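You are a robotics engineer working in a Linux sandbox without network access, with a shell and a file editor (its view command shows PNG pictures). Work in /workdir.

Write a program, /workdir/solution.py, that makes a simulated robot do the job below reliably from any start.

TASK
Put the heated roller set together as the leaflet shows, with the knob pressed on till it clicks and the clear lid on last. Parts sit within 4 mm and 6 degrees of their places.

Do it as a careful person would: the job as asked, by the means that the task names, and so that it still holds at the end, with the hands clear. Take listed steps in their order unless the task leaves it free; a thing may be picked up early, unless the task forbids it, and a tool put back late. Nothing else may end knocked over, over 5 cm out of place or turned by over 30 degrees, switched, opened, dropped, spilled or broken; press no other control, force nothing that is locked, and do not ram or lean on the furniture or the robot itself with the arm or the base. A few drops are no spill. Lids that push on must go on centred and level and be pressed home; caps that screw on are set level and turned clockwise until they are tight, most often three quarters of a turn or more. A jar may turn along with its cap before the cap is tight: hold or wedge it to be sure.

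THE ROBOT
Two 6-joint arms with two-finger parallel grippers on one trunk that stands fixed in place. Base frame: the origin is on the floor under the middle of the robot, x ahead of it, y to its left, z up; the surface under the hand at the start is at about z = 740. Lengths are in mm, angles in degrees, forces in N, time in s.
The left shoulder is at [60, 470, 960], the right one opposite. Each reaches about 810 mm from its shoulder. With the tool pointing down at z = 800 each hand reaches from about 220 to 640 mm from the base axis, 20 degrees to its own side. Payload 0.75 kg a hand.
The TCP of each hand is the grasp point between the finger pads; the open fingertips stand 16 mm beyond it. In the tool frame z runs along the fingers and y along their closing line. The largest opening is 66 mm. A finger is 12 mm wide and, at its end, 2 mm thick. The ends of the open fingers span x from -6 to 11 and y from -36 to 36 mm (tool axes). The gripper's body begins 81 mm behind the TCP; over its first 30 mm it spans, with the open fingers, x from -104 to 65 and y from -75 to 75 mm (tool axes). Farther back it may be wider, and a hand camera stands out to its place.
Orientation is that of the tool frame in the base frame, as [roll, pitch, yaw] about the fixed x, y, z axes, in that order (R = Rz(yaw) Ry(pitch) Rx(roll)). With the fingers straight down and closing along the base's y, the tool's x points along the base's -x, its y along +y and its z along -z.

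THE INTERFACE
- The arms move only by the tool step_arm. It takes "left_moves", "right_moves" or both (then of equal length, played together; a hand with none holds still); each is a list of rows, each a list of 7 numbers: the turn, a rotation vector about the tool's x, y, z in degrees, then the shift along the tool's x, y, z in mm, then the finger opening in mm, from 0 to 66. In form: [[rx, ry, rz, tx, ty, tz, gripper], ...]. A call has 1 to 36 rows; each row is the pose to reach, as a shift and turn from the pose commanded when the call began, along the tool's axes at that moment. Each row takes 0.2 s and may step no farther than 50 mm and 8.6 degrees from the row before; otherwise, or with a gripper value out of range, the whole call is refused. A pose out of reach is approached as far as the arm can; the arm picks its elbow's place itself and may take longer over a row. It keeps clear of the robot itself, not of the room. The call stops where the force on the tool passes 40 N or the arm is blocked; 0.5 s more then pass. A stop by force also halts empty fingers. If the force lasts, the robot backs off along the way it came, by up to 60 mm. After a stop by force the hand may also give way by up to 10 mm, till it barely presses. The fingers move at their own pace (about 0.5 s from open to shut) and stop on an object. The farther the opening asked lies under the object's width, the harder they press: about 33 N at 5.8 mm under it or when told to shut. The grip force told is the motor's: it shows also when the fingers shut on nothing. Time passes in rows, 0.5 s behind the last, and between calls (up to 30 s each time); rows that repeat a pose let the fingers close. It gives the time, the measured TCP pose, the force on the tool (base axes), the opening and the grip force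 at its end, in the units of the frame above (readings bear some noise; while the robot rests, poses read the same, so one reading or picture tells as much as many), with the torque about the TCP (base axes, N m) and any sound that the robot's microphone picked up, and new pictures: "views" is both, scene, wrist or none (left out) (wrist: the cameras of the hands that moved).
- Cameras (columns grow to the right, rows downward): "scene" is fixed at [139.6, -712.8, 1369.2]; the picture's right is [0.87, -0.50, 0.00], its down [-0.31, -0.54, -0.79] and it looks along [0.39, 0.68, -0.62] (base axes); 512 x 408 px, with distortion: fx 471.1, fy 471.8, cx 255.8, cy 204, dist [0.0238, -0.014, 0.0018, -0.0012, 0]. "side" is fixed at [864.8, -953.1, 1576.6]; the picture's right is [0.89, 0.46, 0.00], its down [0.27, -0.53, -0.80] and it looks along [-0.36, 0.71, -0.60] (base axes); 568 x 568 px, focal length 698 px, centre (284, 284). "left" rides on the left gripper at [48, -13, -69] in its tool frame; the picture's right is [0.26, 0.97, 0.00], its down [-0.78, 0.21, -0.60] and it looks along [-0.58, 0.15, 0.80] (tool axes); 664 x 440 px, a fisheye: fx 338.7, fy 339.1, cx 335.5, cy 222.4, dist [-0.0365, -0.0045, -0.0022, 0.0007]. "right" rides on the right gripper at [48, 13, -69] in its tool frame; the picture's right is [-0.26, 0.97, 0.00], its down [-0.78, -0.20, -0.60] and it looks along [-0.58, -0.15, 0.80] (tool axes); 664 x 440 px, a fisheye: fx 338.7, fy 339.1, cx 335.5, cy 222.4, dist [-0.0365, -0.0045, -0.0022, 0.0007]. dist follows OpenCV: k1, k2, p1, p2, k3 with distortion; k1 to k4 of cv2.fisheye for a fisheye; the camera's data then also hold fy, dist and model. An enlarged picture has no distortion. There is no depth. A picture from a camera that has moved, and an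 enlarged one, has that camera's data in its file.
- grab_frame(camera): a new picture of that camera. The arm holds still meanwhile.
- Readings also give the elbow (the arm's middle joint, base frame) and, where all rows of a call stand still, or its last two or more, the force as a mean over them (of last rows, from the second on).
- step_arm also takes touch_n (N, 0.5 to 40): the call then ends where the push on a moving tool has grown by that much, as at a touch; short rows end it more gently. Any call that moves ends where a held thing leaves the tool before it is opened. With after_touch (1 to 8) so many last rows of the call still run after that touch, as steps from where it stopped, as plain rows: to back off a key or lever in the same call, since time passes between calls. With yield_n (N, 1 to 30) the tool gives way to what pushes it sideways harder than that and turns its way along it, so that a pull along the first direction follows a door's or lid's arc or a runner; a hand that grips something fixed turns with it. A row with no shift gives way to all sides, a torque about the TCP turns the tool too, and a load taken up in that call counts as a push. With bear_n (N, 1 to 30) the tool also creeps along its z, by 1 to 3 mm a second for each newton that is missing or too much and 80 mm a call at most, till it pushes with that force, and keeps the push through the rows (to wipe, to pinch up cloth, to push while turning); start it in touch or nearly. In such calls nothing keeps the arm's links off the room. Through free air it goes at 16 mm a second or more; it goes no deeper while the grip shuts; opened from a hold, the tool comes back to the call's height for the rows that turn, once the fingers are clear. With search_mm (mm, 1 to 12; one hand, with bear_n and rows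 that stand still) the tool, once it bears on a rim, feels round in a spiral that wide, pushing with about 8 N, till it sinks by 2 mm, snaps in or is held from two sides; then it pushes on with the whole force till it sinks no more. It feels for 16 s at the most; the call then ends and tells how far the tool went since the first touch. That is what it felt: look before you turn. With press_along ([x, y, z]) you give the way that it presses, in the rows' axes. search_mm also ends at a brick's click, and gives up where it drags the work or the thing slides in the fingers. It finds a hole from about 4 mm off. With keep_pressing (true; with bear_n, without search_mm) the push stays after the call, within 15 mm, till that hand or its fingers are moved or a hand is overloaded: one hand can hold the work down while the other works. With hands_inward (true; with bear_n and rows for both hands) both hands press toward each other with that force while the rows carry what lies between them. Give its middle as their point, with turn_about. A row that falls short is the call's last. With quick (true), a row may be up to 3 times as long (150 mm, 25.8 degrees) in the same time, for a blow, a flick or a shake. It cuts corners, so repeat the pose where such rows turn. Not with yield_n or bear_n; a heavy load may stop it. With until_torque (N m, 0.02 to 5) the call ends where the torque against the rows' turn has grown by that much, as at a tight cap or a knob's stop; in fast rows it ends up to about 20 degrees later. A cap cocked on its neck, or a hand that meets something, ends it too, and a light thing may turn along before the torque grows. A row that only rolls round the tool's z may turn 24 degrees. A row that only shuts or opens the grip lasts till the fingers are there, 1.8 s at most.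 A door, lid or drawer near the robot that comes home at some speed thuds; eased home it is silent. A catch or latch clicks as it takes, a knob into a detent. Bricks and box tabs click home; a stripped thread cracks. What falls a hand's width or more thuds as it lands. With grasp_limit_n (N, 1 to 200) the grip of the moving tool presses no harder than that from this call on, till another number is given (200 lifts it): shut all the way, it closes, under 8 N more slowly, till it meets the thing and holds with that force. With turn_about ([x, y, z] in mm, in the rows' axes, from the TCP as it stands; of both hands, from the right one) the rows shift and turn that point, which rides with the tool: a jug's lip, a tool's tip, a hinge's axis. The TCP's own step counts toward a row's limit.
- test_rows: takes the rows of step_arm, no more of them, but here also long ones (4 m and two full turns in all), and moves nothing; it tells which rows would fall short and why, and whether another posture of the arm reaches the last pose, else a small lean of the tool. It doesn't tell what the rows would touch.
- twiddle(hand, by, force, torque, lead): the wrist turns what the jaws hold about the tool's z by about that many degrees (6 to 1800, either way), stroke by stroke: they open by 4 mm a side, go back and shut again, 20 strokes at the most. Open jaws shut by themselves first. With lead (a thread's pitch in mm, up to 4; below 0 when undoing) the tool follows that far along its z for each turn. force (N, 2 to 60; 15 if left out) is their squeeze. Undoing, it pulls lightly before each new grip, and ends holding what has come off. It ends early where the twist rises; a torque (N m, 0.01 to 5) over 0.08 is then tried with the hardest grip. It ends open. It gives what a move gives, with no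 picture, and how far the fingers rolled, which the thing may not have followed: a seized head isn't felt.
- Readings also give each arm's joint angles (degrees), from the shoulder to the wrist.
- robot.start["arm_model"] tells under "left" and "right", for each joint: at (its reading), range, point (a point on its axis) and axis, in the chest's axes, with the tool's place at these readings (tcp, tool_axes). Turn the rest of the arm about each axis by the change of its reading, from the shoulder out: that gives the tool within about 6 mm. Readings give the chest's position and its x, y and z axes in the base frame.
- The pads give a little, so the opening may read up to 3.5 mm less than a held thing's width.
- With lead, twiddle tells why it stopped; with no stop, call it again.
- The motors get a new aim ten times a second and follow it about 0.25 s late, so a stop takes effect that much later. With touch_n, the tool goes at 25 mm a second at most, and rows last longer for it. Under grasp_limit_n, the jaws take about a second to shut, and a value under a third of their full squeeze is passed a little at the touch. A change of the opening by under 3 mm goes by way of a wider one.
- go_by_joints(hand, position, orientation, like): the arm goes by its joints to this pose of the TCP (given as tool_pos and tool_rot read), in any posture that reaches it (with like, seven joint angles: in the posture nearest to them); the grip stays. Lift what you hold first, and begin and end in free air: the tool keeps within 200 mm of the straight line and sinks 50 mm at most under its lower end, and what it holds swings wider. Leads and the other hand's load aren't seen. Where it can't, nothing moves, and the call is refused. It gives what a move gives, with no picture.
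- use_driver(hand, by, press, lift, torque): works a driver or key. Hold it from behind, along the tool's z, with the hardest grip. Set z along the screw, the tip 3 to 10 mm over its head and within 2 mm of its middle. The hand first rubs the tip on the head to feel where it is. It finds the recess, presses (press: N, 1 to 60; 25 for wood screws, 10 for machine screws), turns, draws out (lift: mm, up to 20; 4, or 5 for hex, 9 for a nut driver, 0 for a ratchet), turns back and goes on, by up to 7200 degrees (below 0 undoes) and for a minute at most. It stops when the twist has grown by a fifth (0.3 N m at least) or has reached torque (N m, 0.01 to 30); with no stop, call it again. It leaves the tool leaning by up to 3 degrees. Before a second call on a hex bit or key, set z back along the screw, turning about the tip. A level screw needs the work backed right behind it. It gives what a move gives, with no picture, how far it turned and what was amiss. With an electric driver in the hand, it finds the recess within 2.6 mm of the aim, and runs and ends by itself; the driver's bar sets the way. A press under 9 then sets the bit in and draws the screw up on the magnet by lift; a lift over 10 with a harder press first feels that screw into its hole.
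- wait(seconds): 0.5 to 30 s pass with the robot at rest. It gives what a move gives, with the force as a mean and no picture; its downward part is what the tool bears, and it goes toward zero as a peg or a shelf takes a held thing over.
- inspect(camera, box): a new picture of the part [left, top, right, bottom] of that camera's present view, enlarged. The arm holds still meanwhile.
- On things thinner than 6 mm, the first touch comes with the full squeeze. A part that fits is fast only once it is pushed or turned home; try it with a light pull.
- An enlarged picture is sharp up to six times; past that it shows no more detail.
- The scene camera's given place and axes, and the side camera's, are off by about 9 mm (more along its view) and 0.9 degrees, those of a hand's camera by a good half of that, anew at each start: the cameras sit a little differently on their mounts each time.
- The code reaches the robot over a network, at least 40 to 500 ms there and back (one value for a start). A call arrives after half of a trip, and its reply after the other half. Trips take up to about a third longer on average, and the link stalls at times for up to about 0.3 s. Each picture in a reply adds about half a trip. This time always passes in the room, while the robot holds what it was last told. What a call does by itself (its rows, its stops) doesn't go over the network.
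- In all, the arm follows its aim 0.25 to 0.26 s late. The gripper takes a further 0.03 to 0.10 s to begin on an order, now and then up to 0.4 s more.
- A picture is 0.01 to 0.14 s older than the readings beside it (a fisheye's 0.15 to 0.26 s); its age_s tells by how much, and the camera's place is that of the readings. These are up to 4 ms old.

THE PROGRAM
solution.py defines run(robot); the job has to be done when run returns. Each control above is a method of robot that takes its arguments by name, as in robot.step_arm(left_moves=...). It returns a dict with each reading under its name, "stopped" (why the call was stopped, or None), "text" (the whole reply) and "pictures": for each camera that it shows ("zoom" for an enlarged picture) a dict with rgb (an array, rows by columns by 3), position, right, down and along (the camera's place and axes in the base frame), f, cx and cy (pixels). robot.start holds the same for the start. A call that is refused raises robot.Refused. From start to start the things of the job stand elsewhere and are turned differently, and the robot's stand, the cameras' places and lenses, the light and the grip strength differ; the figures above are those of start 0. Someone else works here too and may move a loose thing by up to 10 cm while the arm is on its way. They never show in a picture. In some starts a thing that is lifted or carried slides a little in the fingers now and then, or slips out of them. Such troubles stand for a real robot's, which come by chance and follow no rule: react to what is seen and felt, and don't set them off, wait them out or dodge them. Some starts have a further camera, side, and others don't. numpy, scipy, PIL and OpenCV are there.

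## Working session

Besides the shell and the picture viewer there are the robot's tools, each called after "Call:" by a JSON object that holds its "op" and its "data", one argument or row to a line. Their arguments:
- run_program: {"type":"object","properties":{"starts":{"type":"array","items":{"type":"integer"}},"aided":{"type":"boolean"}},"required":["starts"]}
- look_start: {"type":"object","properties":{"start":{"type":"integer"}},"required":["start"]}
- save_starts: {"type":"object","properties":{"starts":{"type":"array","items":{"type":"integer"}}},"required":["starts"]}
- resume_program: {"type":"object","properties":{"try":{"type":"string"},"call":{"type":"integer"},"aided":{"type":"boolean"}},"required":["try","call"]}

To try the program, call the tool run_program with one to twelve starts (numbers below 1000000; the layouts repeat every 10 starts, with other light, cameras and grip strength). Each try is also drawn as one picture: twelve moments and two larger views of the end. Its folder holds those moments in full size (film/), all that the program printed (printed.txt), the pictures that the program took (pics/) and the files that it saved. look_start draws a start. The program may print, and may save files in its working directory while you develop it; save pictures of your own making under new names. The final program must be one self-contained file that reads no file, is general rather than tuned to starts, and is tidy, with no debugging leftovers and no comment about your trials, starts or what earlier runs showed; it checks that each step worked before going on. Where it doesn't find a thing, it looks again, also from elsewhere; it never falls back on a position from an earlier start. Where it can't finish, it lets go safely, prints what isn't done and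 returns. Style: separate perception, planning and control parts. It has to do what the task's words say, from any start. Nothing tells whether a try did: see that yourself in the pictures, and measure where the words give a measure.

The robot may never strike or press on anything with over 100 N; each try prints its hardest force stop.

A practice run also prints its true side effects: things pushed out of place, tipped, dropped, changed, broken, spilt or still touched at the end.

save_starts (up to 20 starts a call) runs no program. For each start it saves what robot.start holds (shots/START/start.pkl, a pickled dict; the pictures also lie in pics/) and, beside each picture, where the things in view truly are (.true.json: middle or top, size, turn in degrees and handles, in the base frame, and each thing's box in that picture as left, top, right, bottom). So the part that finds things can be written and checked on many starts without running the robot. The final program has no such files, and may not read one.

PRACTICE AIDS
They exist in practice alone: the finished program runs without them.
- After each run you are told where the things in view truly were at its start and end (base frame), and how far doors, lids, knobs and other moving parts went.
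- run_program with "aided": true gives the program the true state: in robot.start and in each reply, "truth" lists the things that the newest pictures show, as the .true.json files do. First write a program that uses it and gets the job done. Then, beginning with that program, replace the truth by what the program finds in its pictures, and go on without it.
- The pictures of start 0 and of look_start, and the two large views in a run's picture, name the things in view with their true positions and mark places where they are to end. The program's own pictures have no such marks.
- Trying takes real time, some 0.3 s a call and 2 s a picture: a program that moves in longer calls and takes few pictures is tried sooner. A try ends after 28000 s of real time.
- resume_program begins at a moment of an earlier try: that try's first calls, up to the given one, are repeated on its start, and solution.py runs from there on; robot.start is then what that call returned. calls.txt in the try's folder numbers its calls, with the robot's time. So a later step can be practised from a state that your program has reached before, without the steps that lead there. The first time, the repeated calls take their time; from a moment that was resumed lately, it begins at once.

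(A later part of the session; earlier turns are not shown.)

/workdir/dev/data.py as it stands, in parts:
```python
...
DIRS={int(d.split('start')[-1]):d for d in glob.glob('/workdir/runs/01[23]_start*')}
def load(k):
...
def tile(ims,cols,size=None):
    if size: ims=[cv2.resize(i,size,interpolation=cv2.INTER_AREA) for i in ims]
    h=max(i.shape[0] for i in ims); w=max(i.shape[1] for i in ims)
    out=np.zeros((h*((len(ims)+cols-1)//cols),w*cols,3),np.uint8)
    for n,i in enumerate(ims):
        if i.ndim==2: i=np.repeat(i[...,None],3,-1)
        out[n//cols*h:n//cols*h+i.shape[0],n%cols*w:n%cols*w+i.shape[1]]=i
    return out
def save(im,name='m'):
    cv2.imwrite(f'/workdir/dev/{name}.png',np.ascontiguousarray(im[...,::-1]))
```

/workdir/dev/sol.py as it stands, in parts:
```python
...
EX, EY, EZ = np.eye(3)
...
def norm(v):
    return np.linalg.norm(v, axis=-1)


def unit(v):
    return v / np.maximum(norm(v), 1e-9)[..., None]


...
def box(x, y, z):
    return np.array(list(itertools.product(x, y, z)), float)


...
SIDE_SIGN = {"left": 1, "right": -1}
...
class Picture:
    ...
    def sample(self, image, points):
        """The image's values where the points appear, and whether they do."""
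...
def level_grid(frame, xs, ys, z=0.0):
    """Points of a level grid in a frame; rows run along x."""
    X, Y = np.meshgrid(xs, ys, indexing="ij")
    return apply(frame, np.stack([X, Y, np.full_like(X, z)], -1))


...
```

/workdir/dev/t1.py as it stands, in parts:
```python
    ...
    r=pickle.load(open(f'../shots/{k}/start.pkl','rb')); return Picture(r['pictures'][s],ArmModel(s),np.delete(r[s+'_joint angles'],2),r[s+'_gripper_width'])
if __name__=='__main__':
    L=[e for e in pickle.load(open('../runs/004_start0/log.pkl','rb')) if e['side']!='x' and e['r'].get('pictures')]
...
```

View /workdir/dev/m.png

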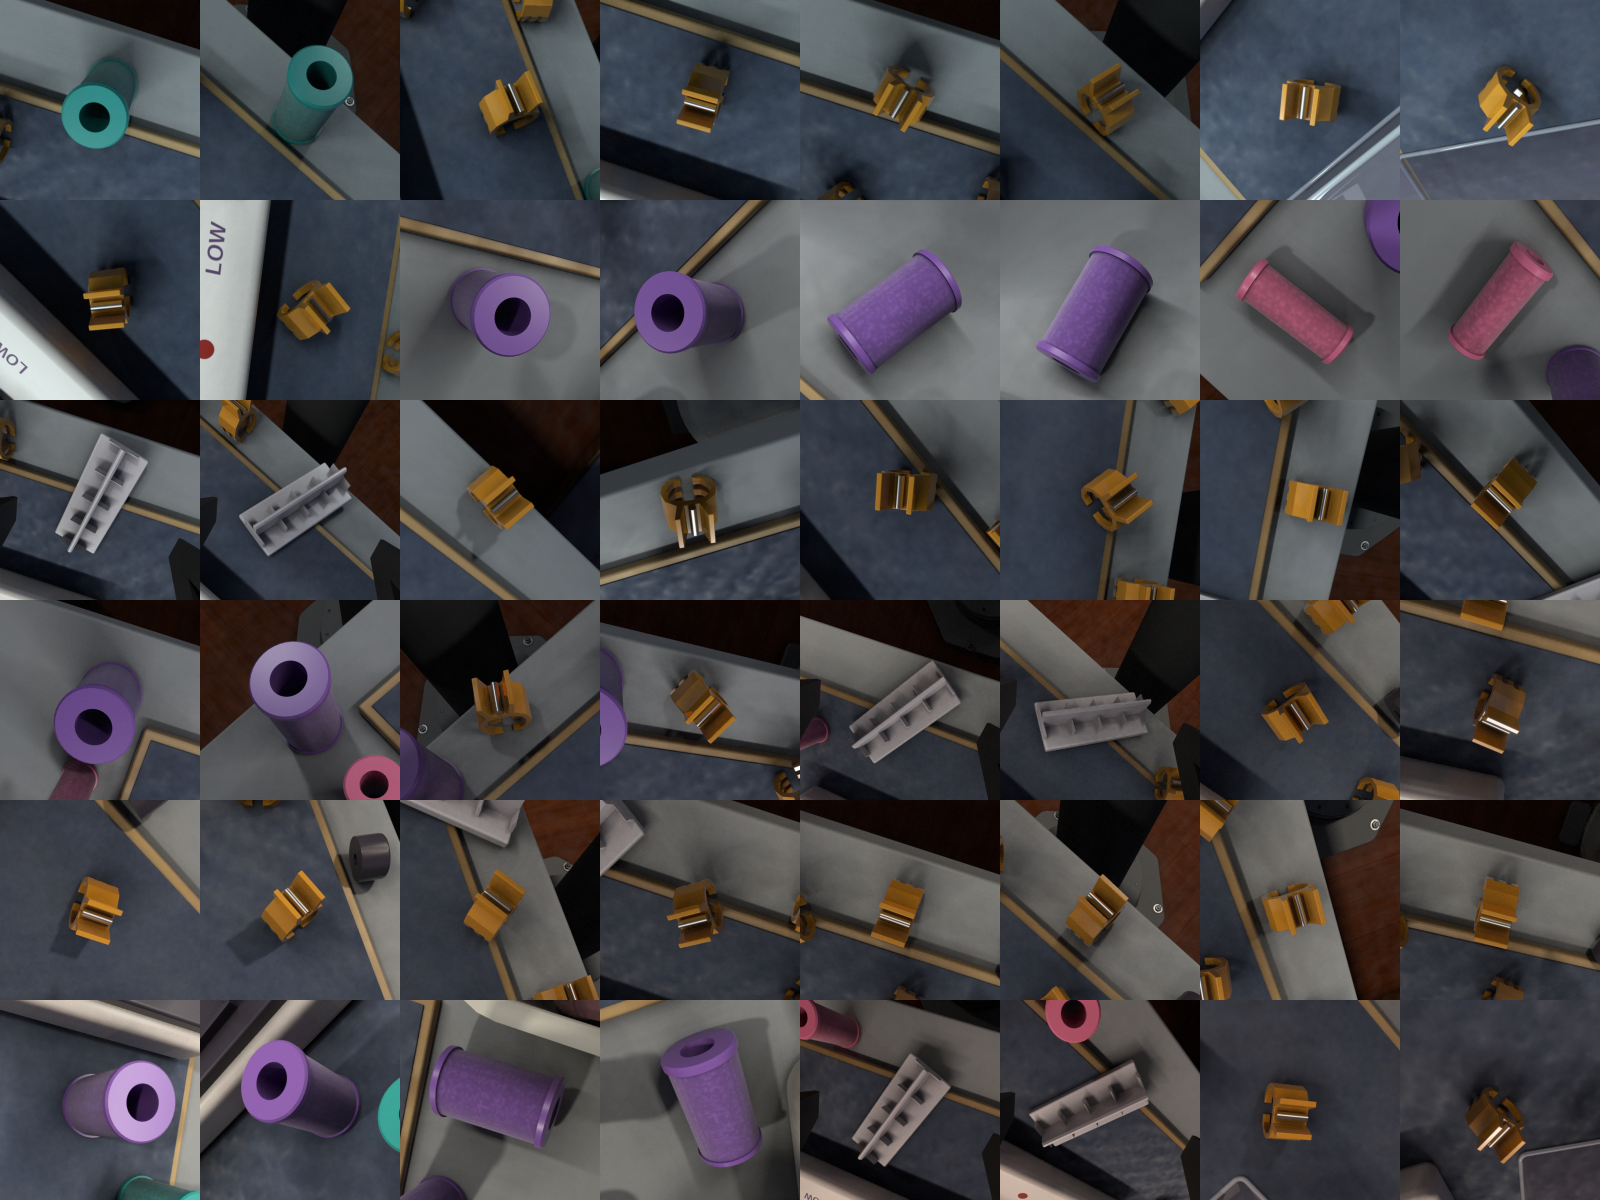

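```bash
cd /workdir/dev; cat > top.py <<'EOF'
from data import *
import warnings; warnings.simplefilter('ignore')
def mosaic(D,z,cell=2.0,xs=(240,860),ys=(-620,620),frame=np.eye(4)):
    g=level_grid(frame,np.arange(xs[1],xs[0],-cell),np.arange(ys[1],ys[0],-cell),z)
    V=[];W=[]
    for p in D['P']:
        if p.tag=='close': continue
        v,s=p.sample(p.rgb.astype(np.float32),g)
        w=s*(unit(p.eye-g)[...,2]**6)/norm(p.eye-g)**2
        V.append(v);W.append(w)
    V=np.array(V);W=np.array(W)
    thr=np.sort(W,0)[-3]
    V[(W<thr)|(W==0)]=np.nan
    return np.nan_to_num(np.nanmedian(V,0))
if __name__=='__main__':
    ims=[]
    for k in sorted(DIRS,key=lambda k:k%10):
        D=load(k); m=mosaic(D,746,1.6); m=(255*(m/255)**0.7).astype(np.uint8).copy(); cv2.putText(m,str(k),(5,25),0,0.8,(255,255,0),2); ims.append(m)
    save(tile(ims[:6],2),'m'); save(tile(ims[6:],2),'m2')
EOF
time python3 top.py
```

```text
real	0m30.113s
user	0m38.950s
sys	0m4.214s
```

View /workdir/dev/m.png

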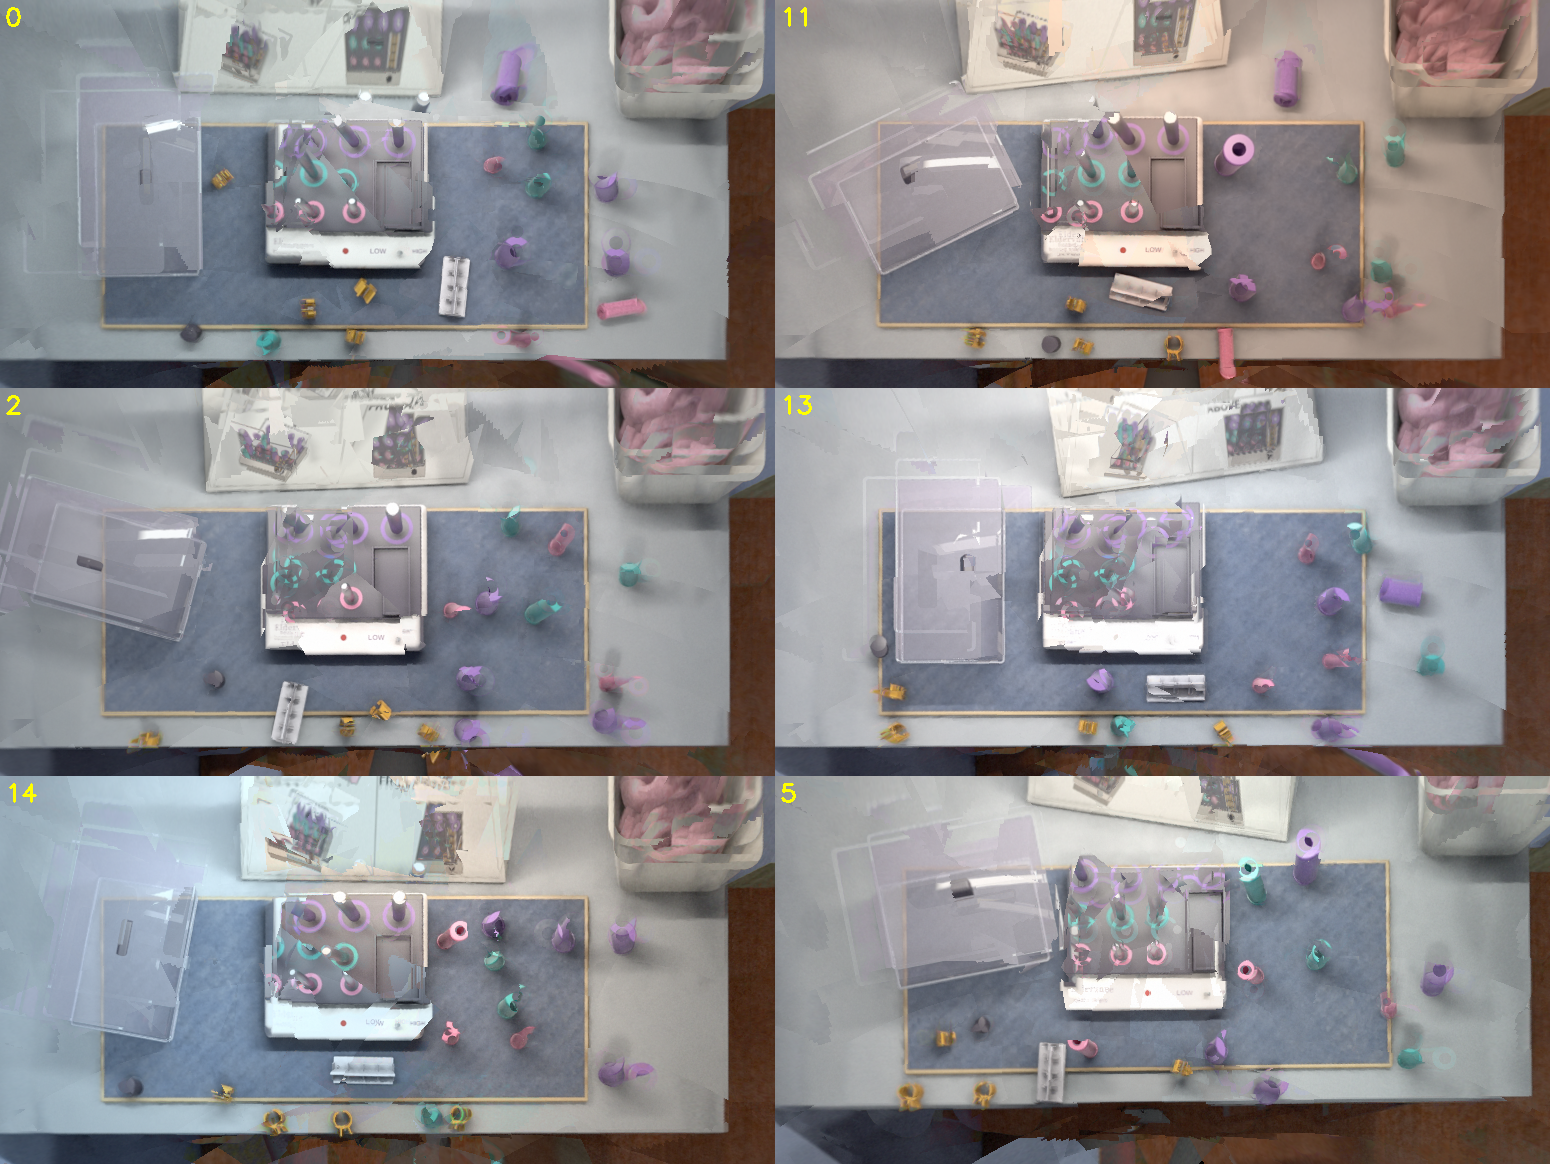

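View /workdir/dev/m2.png

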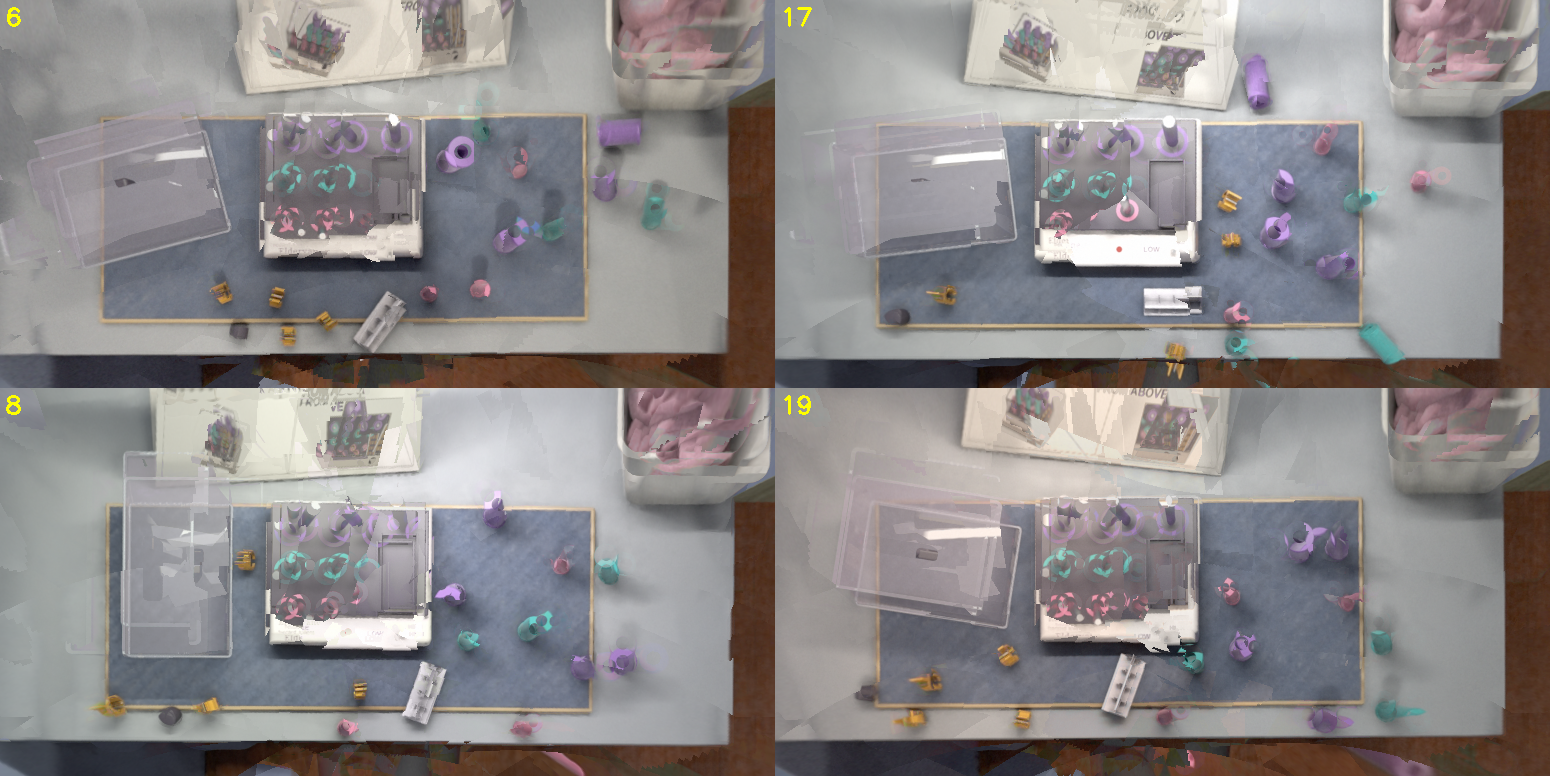

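```bash
cd /workdir/dev; cat > c1.py <<'EOF'
from data import *
KN={0:(194,333),11:(1050-775,344),2:(215,679-388),13:(879-775,647-388),14:(131,1086-776),5:(982-775,1025-776),6:(239,330),17:(897-775,316),8:(170,716-388),19:(867-775,692-388)}
KN={k:np.array([860-1.6*v,620-1.6*u]) for k,(u,v) in KN.items()}
if __name__=='__main__':
  ims=[]
  for k in KN:
    D=load(k); c=np.r_[KN[k],754]
    cand=[]
    for p in D['P']:
        v,s=p.sample(p.rgb,c+box((-12,12),(-12,12),[0]))
        if s.all(): cand.append((norm(p.eye-c)/p.focal[0],p))
    cand.sort(key=lambda x:x[0])
    for _,p in cand[:4]:
        z=unit(c-p.eye); x=unit(np.cross(z,EZ+0.01*EX)); y=np.cross(z,x)
        a=np.linspace(-30,30,160); g=c+a[None,:,None]*x+a[:,None,None]*y
        v,s=p.sample(p.rgb,g); ims.append((255*(v/255.)**0.6).astype(np.uint8))
  save(tile(ims,8))
EOF
python3 c1.py
```

```text
(no output)
```

View /workdir/dev/m.png

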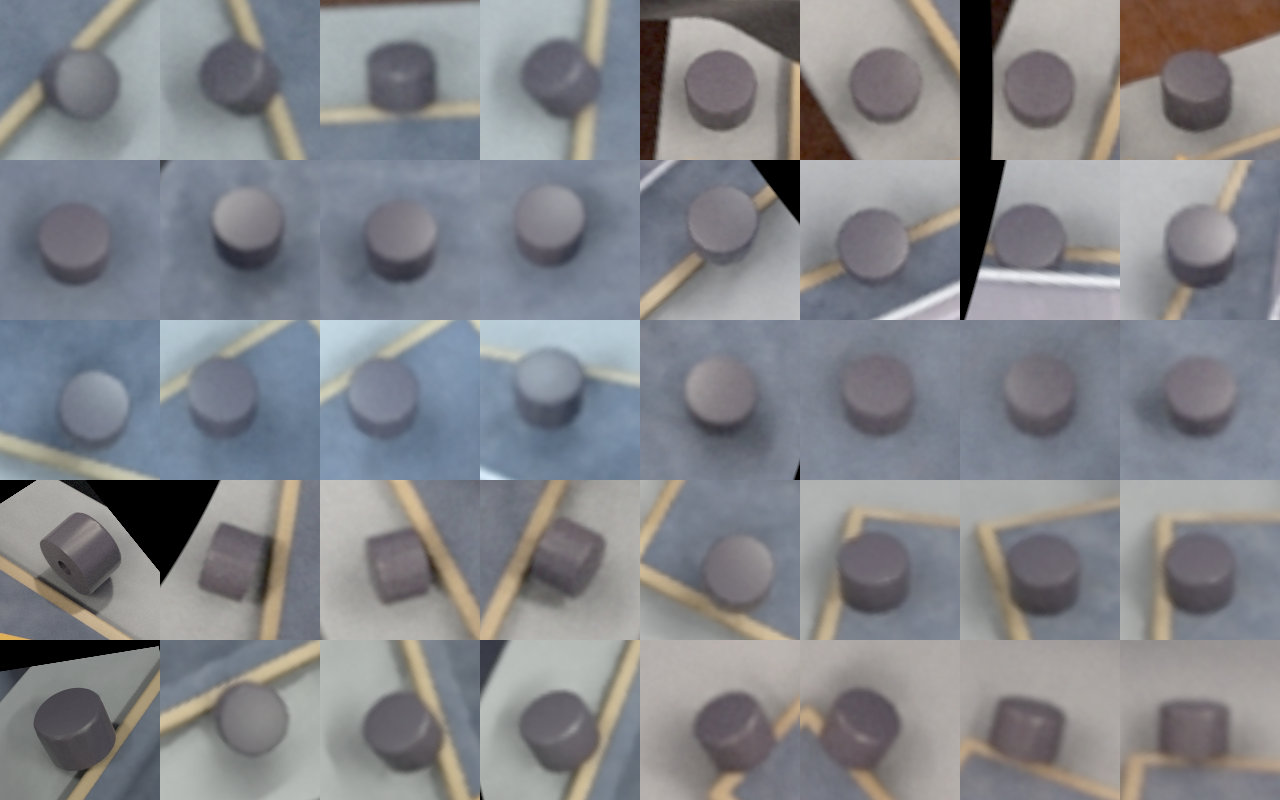

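```bash
cd /workdir/dev; cat > c2.py <<'EOF'
from data import *
from c1 import KN
import collections
out=collections.defaultdict(list)
for k in sorted(DIRS,key=lambda k:k%10):
    D=load(k); H=D['H']
    print(k,[(t['name'].split()[0]+t['name'].split()[-1][:4],t['tilt'],t['foot_top_z'][0]) for t in D['things'] if t['tilt']>0], len(D['things']))
    tab=np.r_[level_grid(H,np.arange(-275,-240,5),np.arange(-400,400,10),-53).reshape(-1,3),level_grid(H,np.arange(-270,60,10),np.arange(-560,-400,10),-53).reshape(-1,3),level_grid(H,np.arange(-270,60,10),np.arange(400,520,10),-53).reshape(-1,3)]
    mat=level_grid(H,np.arange(-215,80,8),np.r_[np.arange(-370,-150,8),np.arange(150,370,8)],-45).reshape(-1,3)
    mat=np.r_[mat[mat[:,1]<0],level_grid(H,np.arange(-215,-150,8),np.arange(-150,370,8),-45).reshape(-1,3)]
    for s in SIDE_SIGN:
        P=[p for p in D['P'] if p.tag!='close' and p.model.side==s]
        def col(pts,n=30):
            r=[]
            for p in P:
                v,ok=p.sample(p.rgb.astype(np.float32),pts); ok&=norm(pts-p.eye)<450
                if ok.sum()>=n: r.append(np.median(np.log(v[ok]+2),0))
            return np.array(r)
        t=col(tab); m=col(mat)
        ch=lambda c: np.c_[c[:,0]-c[:,1],c[:,2]-c[:,1],c.mean(1)]
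        print('  ',s,'table',ch(t).mean(0),ch(t).std(0),'mat-table',ch(m).mean(0)-ch(t).mean(0),ch(m).std(0))
        ref=np.median(m,0)
        out['table']+=list(ch(t-ref)); out['mat']+=list(ch(m-ref))
        for th in D['things']+[dict(name='knob',centre=np.r_[KN[k],756],tilt=0)]:
            c=np.array(th['centre'],float); n=th['name'].split()[0]
            if n=='clip': c[2]-=9
            pts=c+box((-5,0,5),(-5,0,5),(-2,2))
            if n=='clear': n='handle'; pts=c+box((-2,0,2),(-2,0,2),(38,42,46))
            r=col(pts,18)
            if len(r): out[n]+=list(ch(r-ref))
        for n,pts in dict(border=level_grid(H,[-227],np.arange(-370,370,8),-45)[0],deck=level_grid(H,[-26,26],np.arange(-40,100,4),0).reshape(-1,3),body=level_grid(H,[-90,-115],np.arange(-40,100,4),-8).reshape(-1,3)).items():
            r=col(pts,18)
            if len(r): out[n]+=list(ch(r-ref))
for n,v in out.items():
    print(n,len(v),*[np.percentile(np.array(v)[:,j],[5,25,50,75,95]) for j in range(3)])
EOF
python3 c2.py
```

```text
0 [('largeroll', 90, 732.0), ('smallroll', 90, 740.0)] 16
   left table [-0.1   0.04  4.82] [0.03 0.03 0.09] mat-table [-0.06  0.13 -0.43] [0.02 0.02 0.06]
   right table [-0.04  0.02  4.93] [0.11 0.02 0.09] mat-table [-0.04  0.14 -0.38] [0.02 0.02 0.07]
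11 [('largeroll', 90, 732.0), ('smallroll', 90, 735.0), ('clawclip', 90, 740.0)] 16
   left table [ 0.06 -0.03  4.91] [0.02 0.03 0.06] mat-table [-0.06  0.13 -0.4 ] [0.04 0.02 0.1 ]
   right table [ 0.19 -0.11  4.78] [0.03 0.01 0.05] mat-table [-0.08  0.15 -0.35] [0.01 0.02 0.13]
2 [] 16
   left table [-0.    0.02  4.87] [0.06 0.05 0.11] mat-table [-0.08  0.14 -0.39] [0.04 0.01 0.05]
   right table [0.01 0.01 4.87] [0.04 0.05 0.09] mat-table [-0.08  0.16 -0.33] [0.02 0.01 0.08]
13 [('largeroll', 90, 734.0)] 16
   left table [-0.    0.01  5.12] [0.01 0.02 0.08] mat-table [-0.06  0.14 -0.38] [0.03 0.03 0.1 ]
   right table [-0.05  0.05  5.01] [0.03 0.02 0.08] mat-table [-0.04  0.17 -0.33] [0.03 0.01 0.08]
14 [('clawclip', 90, 740.0), ('clawclip', 90, 740.0), ('clawclip', 90, 740.0), ('clearlid', 3, 740.0)] 16
   left table [-0.18  0.08  4.99] [0.11 0.03 0.09] mat-table [-0.05  0.15 -0.36] [0.02 0.01 0.09]
   right table [ 0.05 -0.05  4.87] [0.03 0.03 0.1 ] mat-table [-0.08  0.16 -0.34] [0.01 0.01 0.05]
5 [('cliprack', 10, 740.0), ('clawclip', 90, 740.0), ('clawclip', 90, 740.0)] 16
   left table [0.01 0.01 4.85] [0.03 0.04 0.11] mat-table [-0.07  0.13 -0.29] [0.01 0.02 0.07]
   right table [-0.04  0.01  4.94] [0.01 0.01 0.07] mat-table [-0.06  0.14 -0.28] [0.01 0.01 0.05]
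6 [('largeroll', 90, 732.0), ('cliprack', 10, 740.0)] 16
   left table [ 0.05 -0.02  4.87] [0.03 0.04 0.12] mat-table [-0.04  0.13 -0.52] [0.04 0.01 0.07]
   right table [ 0.04 -0.03  4.82] [0.05 0.03 0.13] mat-table [-0.09  0.15 -0.43] [0.02 0.02 0.08]
17 [('largeroll', 90, 734.0), ('mediumroll', 90, 734.0)] 16
   left table [-0.01 -0.01  4.93] [0.02 0.02 0.1 ] mat-table [-0.04  0.12 -0.41] [0.04 0.03 0.06]
   right table [-0.01  0.02  5.05] [0.02 0.01 0.1 ] mat-table [-0.05  0.15 -0.35] [0.03 0.01 0.07]
8 [] 16
   left table [-0.04 -0.03  4.97] [0.01 0.01 0.08] mat-table [-0.07  0.14 -0.49] [0.02 0.02 0.06]
   right table [0.   0.04 5.02] [0.02 0.02 0.06] mat-table [-0.08  0.15 -0.4 ] [0.01 0.01 0.06]
19 [] 16
   left table [ 0.08 -0.03  4.92] [0.03 0.03 0.08] mat-table [-0.07  0.13 -0.46] [0.01 0.02 0.06]
   right table [-0.   0.   4.8] [0.03 0.01 0.08] mat-table [-0.08  0.16 -0.4 ] [0.02 0.01 0.07]
table 241 [0.03 0.05 0.06 0.08 0.13] [-0.19 -0.17 -0.15 -0.13 -0.08] [0.21 0.32 0.4  0.46 0.56]
mat 241 [-0.03 -0.01 -0.    0.01  0.07] [-0.04 -0.01 -0.    0.01  0.02] [-0.14 -0.04  0.    0.05  0.12]
large 227 [0.23 0.3  0.36 0.4  0.44] [0.16 0.29 0.37 0.41 0.51] [-0.97 -0.36 -0.06  0.35  0.66]
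medium 150 [-0.9  -0.72 -0.6  -0.49 -0.31] [-0.22 -0.2  -0.18 -0.15 -0.1 ] [-0.81 -0.46 -0.18  0.05  0.42]
clip 104 [0.08 0.09 0.11 0.12 0.13] [-0.16 -0.15 -0.13 -0.12 -0.06] [-0.37  0.11  0.32  0.46  0.61]
claw 308 [0.18 0.35 0.4  0.44 0.49] [-1.19 -0.99 -0.85 -0.69 -0.34] [-0.55 -0.31 -0.16 -0.01  0.29]
handle 53 [0.08 0.11 0.13 0.15 0.18] [-0.13 -0.07 -0.03  0.01  0.05] [-0.94 -0.55 -0.28 -0.    0.49]
knob 40 [0.12 0.13 0.14 0.15 0.17] [-0.09 -0.05 -0.03 -0.01  0.03] [-0.53 -0.37 -0.27 -0.15 -0.06]
border 163 [0.08 0.14 0.19 0.23 0.28] [-0.47 -0.42 -0.34 -0.23 -0.18] [-0.48 -0.14  0.03  0.23  0.39]
deck 218 [0.09 0.11 0.13 0.15 0.17] [-0.14 -0.12 -0.09 -0.06 -0.03] [-0.2  -0.1   0.06  0.19  0.38]
body 202 [0.05 0.08 0.09 0.1  0.12] [-0.22 -0.19 -0.18 -0.16 -0.15] [0.8  0.89 0.94 1.   1.07]
small 188 [0.32 0.52 0.6  0.65 0.7 ] [-0.03  0.02  0.06  0.09  0.17] [-0.45 -0.16  0.04  0.29  0.59]
```

```bash
cd /workdir/dev; python3 -c "
from data import *
ims=[]
D=load(11); c=[p for p in D['P'] if p.tag=='close']
print([(p.extra['name'],p.extra['tilt']) for p in c])
ims+=[p.rgb for p in c if 'rack' in p.extra['name']]
D=load(14); c=[p for p in D['P'] if p.tag=='close']
ims+=[p.rgb for p in c if 'rack' in p.extra['name']][:1]
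ims+=[p.rgb[132:532,132:532] for p in c if 'claw' in p.extra['name'] and p.extra['tilt']>5][:3]
ims=[cv2.resize((255*(i/255.)**0.7).astype(np.uint8),(520,520),interpolation=cv2.INTER_CUBIC) for i in ims]
save(tile(ims,3))
ims=[p.rgb for k in (0,14,6) for p in load(k)['P'] if p.tag=='close' and 'lid' in p.extra['name']]
save(tile(ims,2),'m2')
"
```

```text
[('clip rack', 0), ('clip rack', 0), ('claw clip', 0), ('claw clip', 0), ('claw clip', 0), ('claw clip', 0), ('claw clip', 0), ('claw clip', 0), ('clear heater lid', 0), ('clear heater lid', 0), ('large hair roller', 0), ('large hair roller', 0), ('small hair roller', 90), ('small hair roller', 90), ('claw clip', 90), ('claw clip', 90), ('small hair roller', 90), ('small hair roller', 90)]
```

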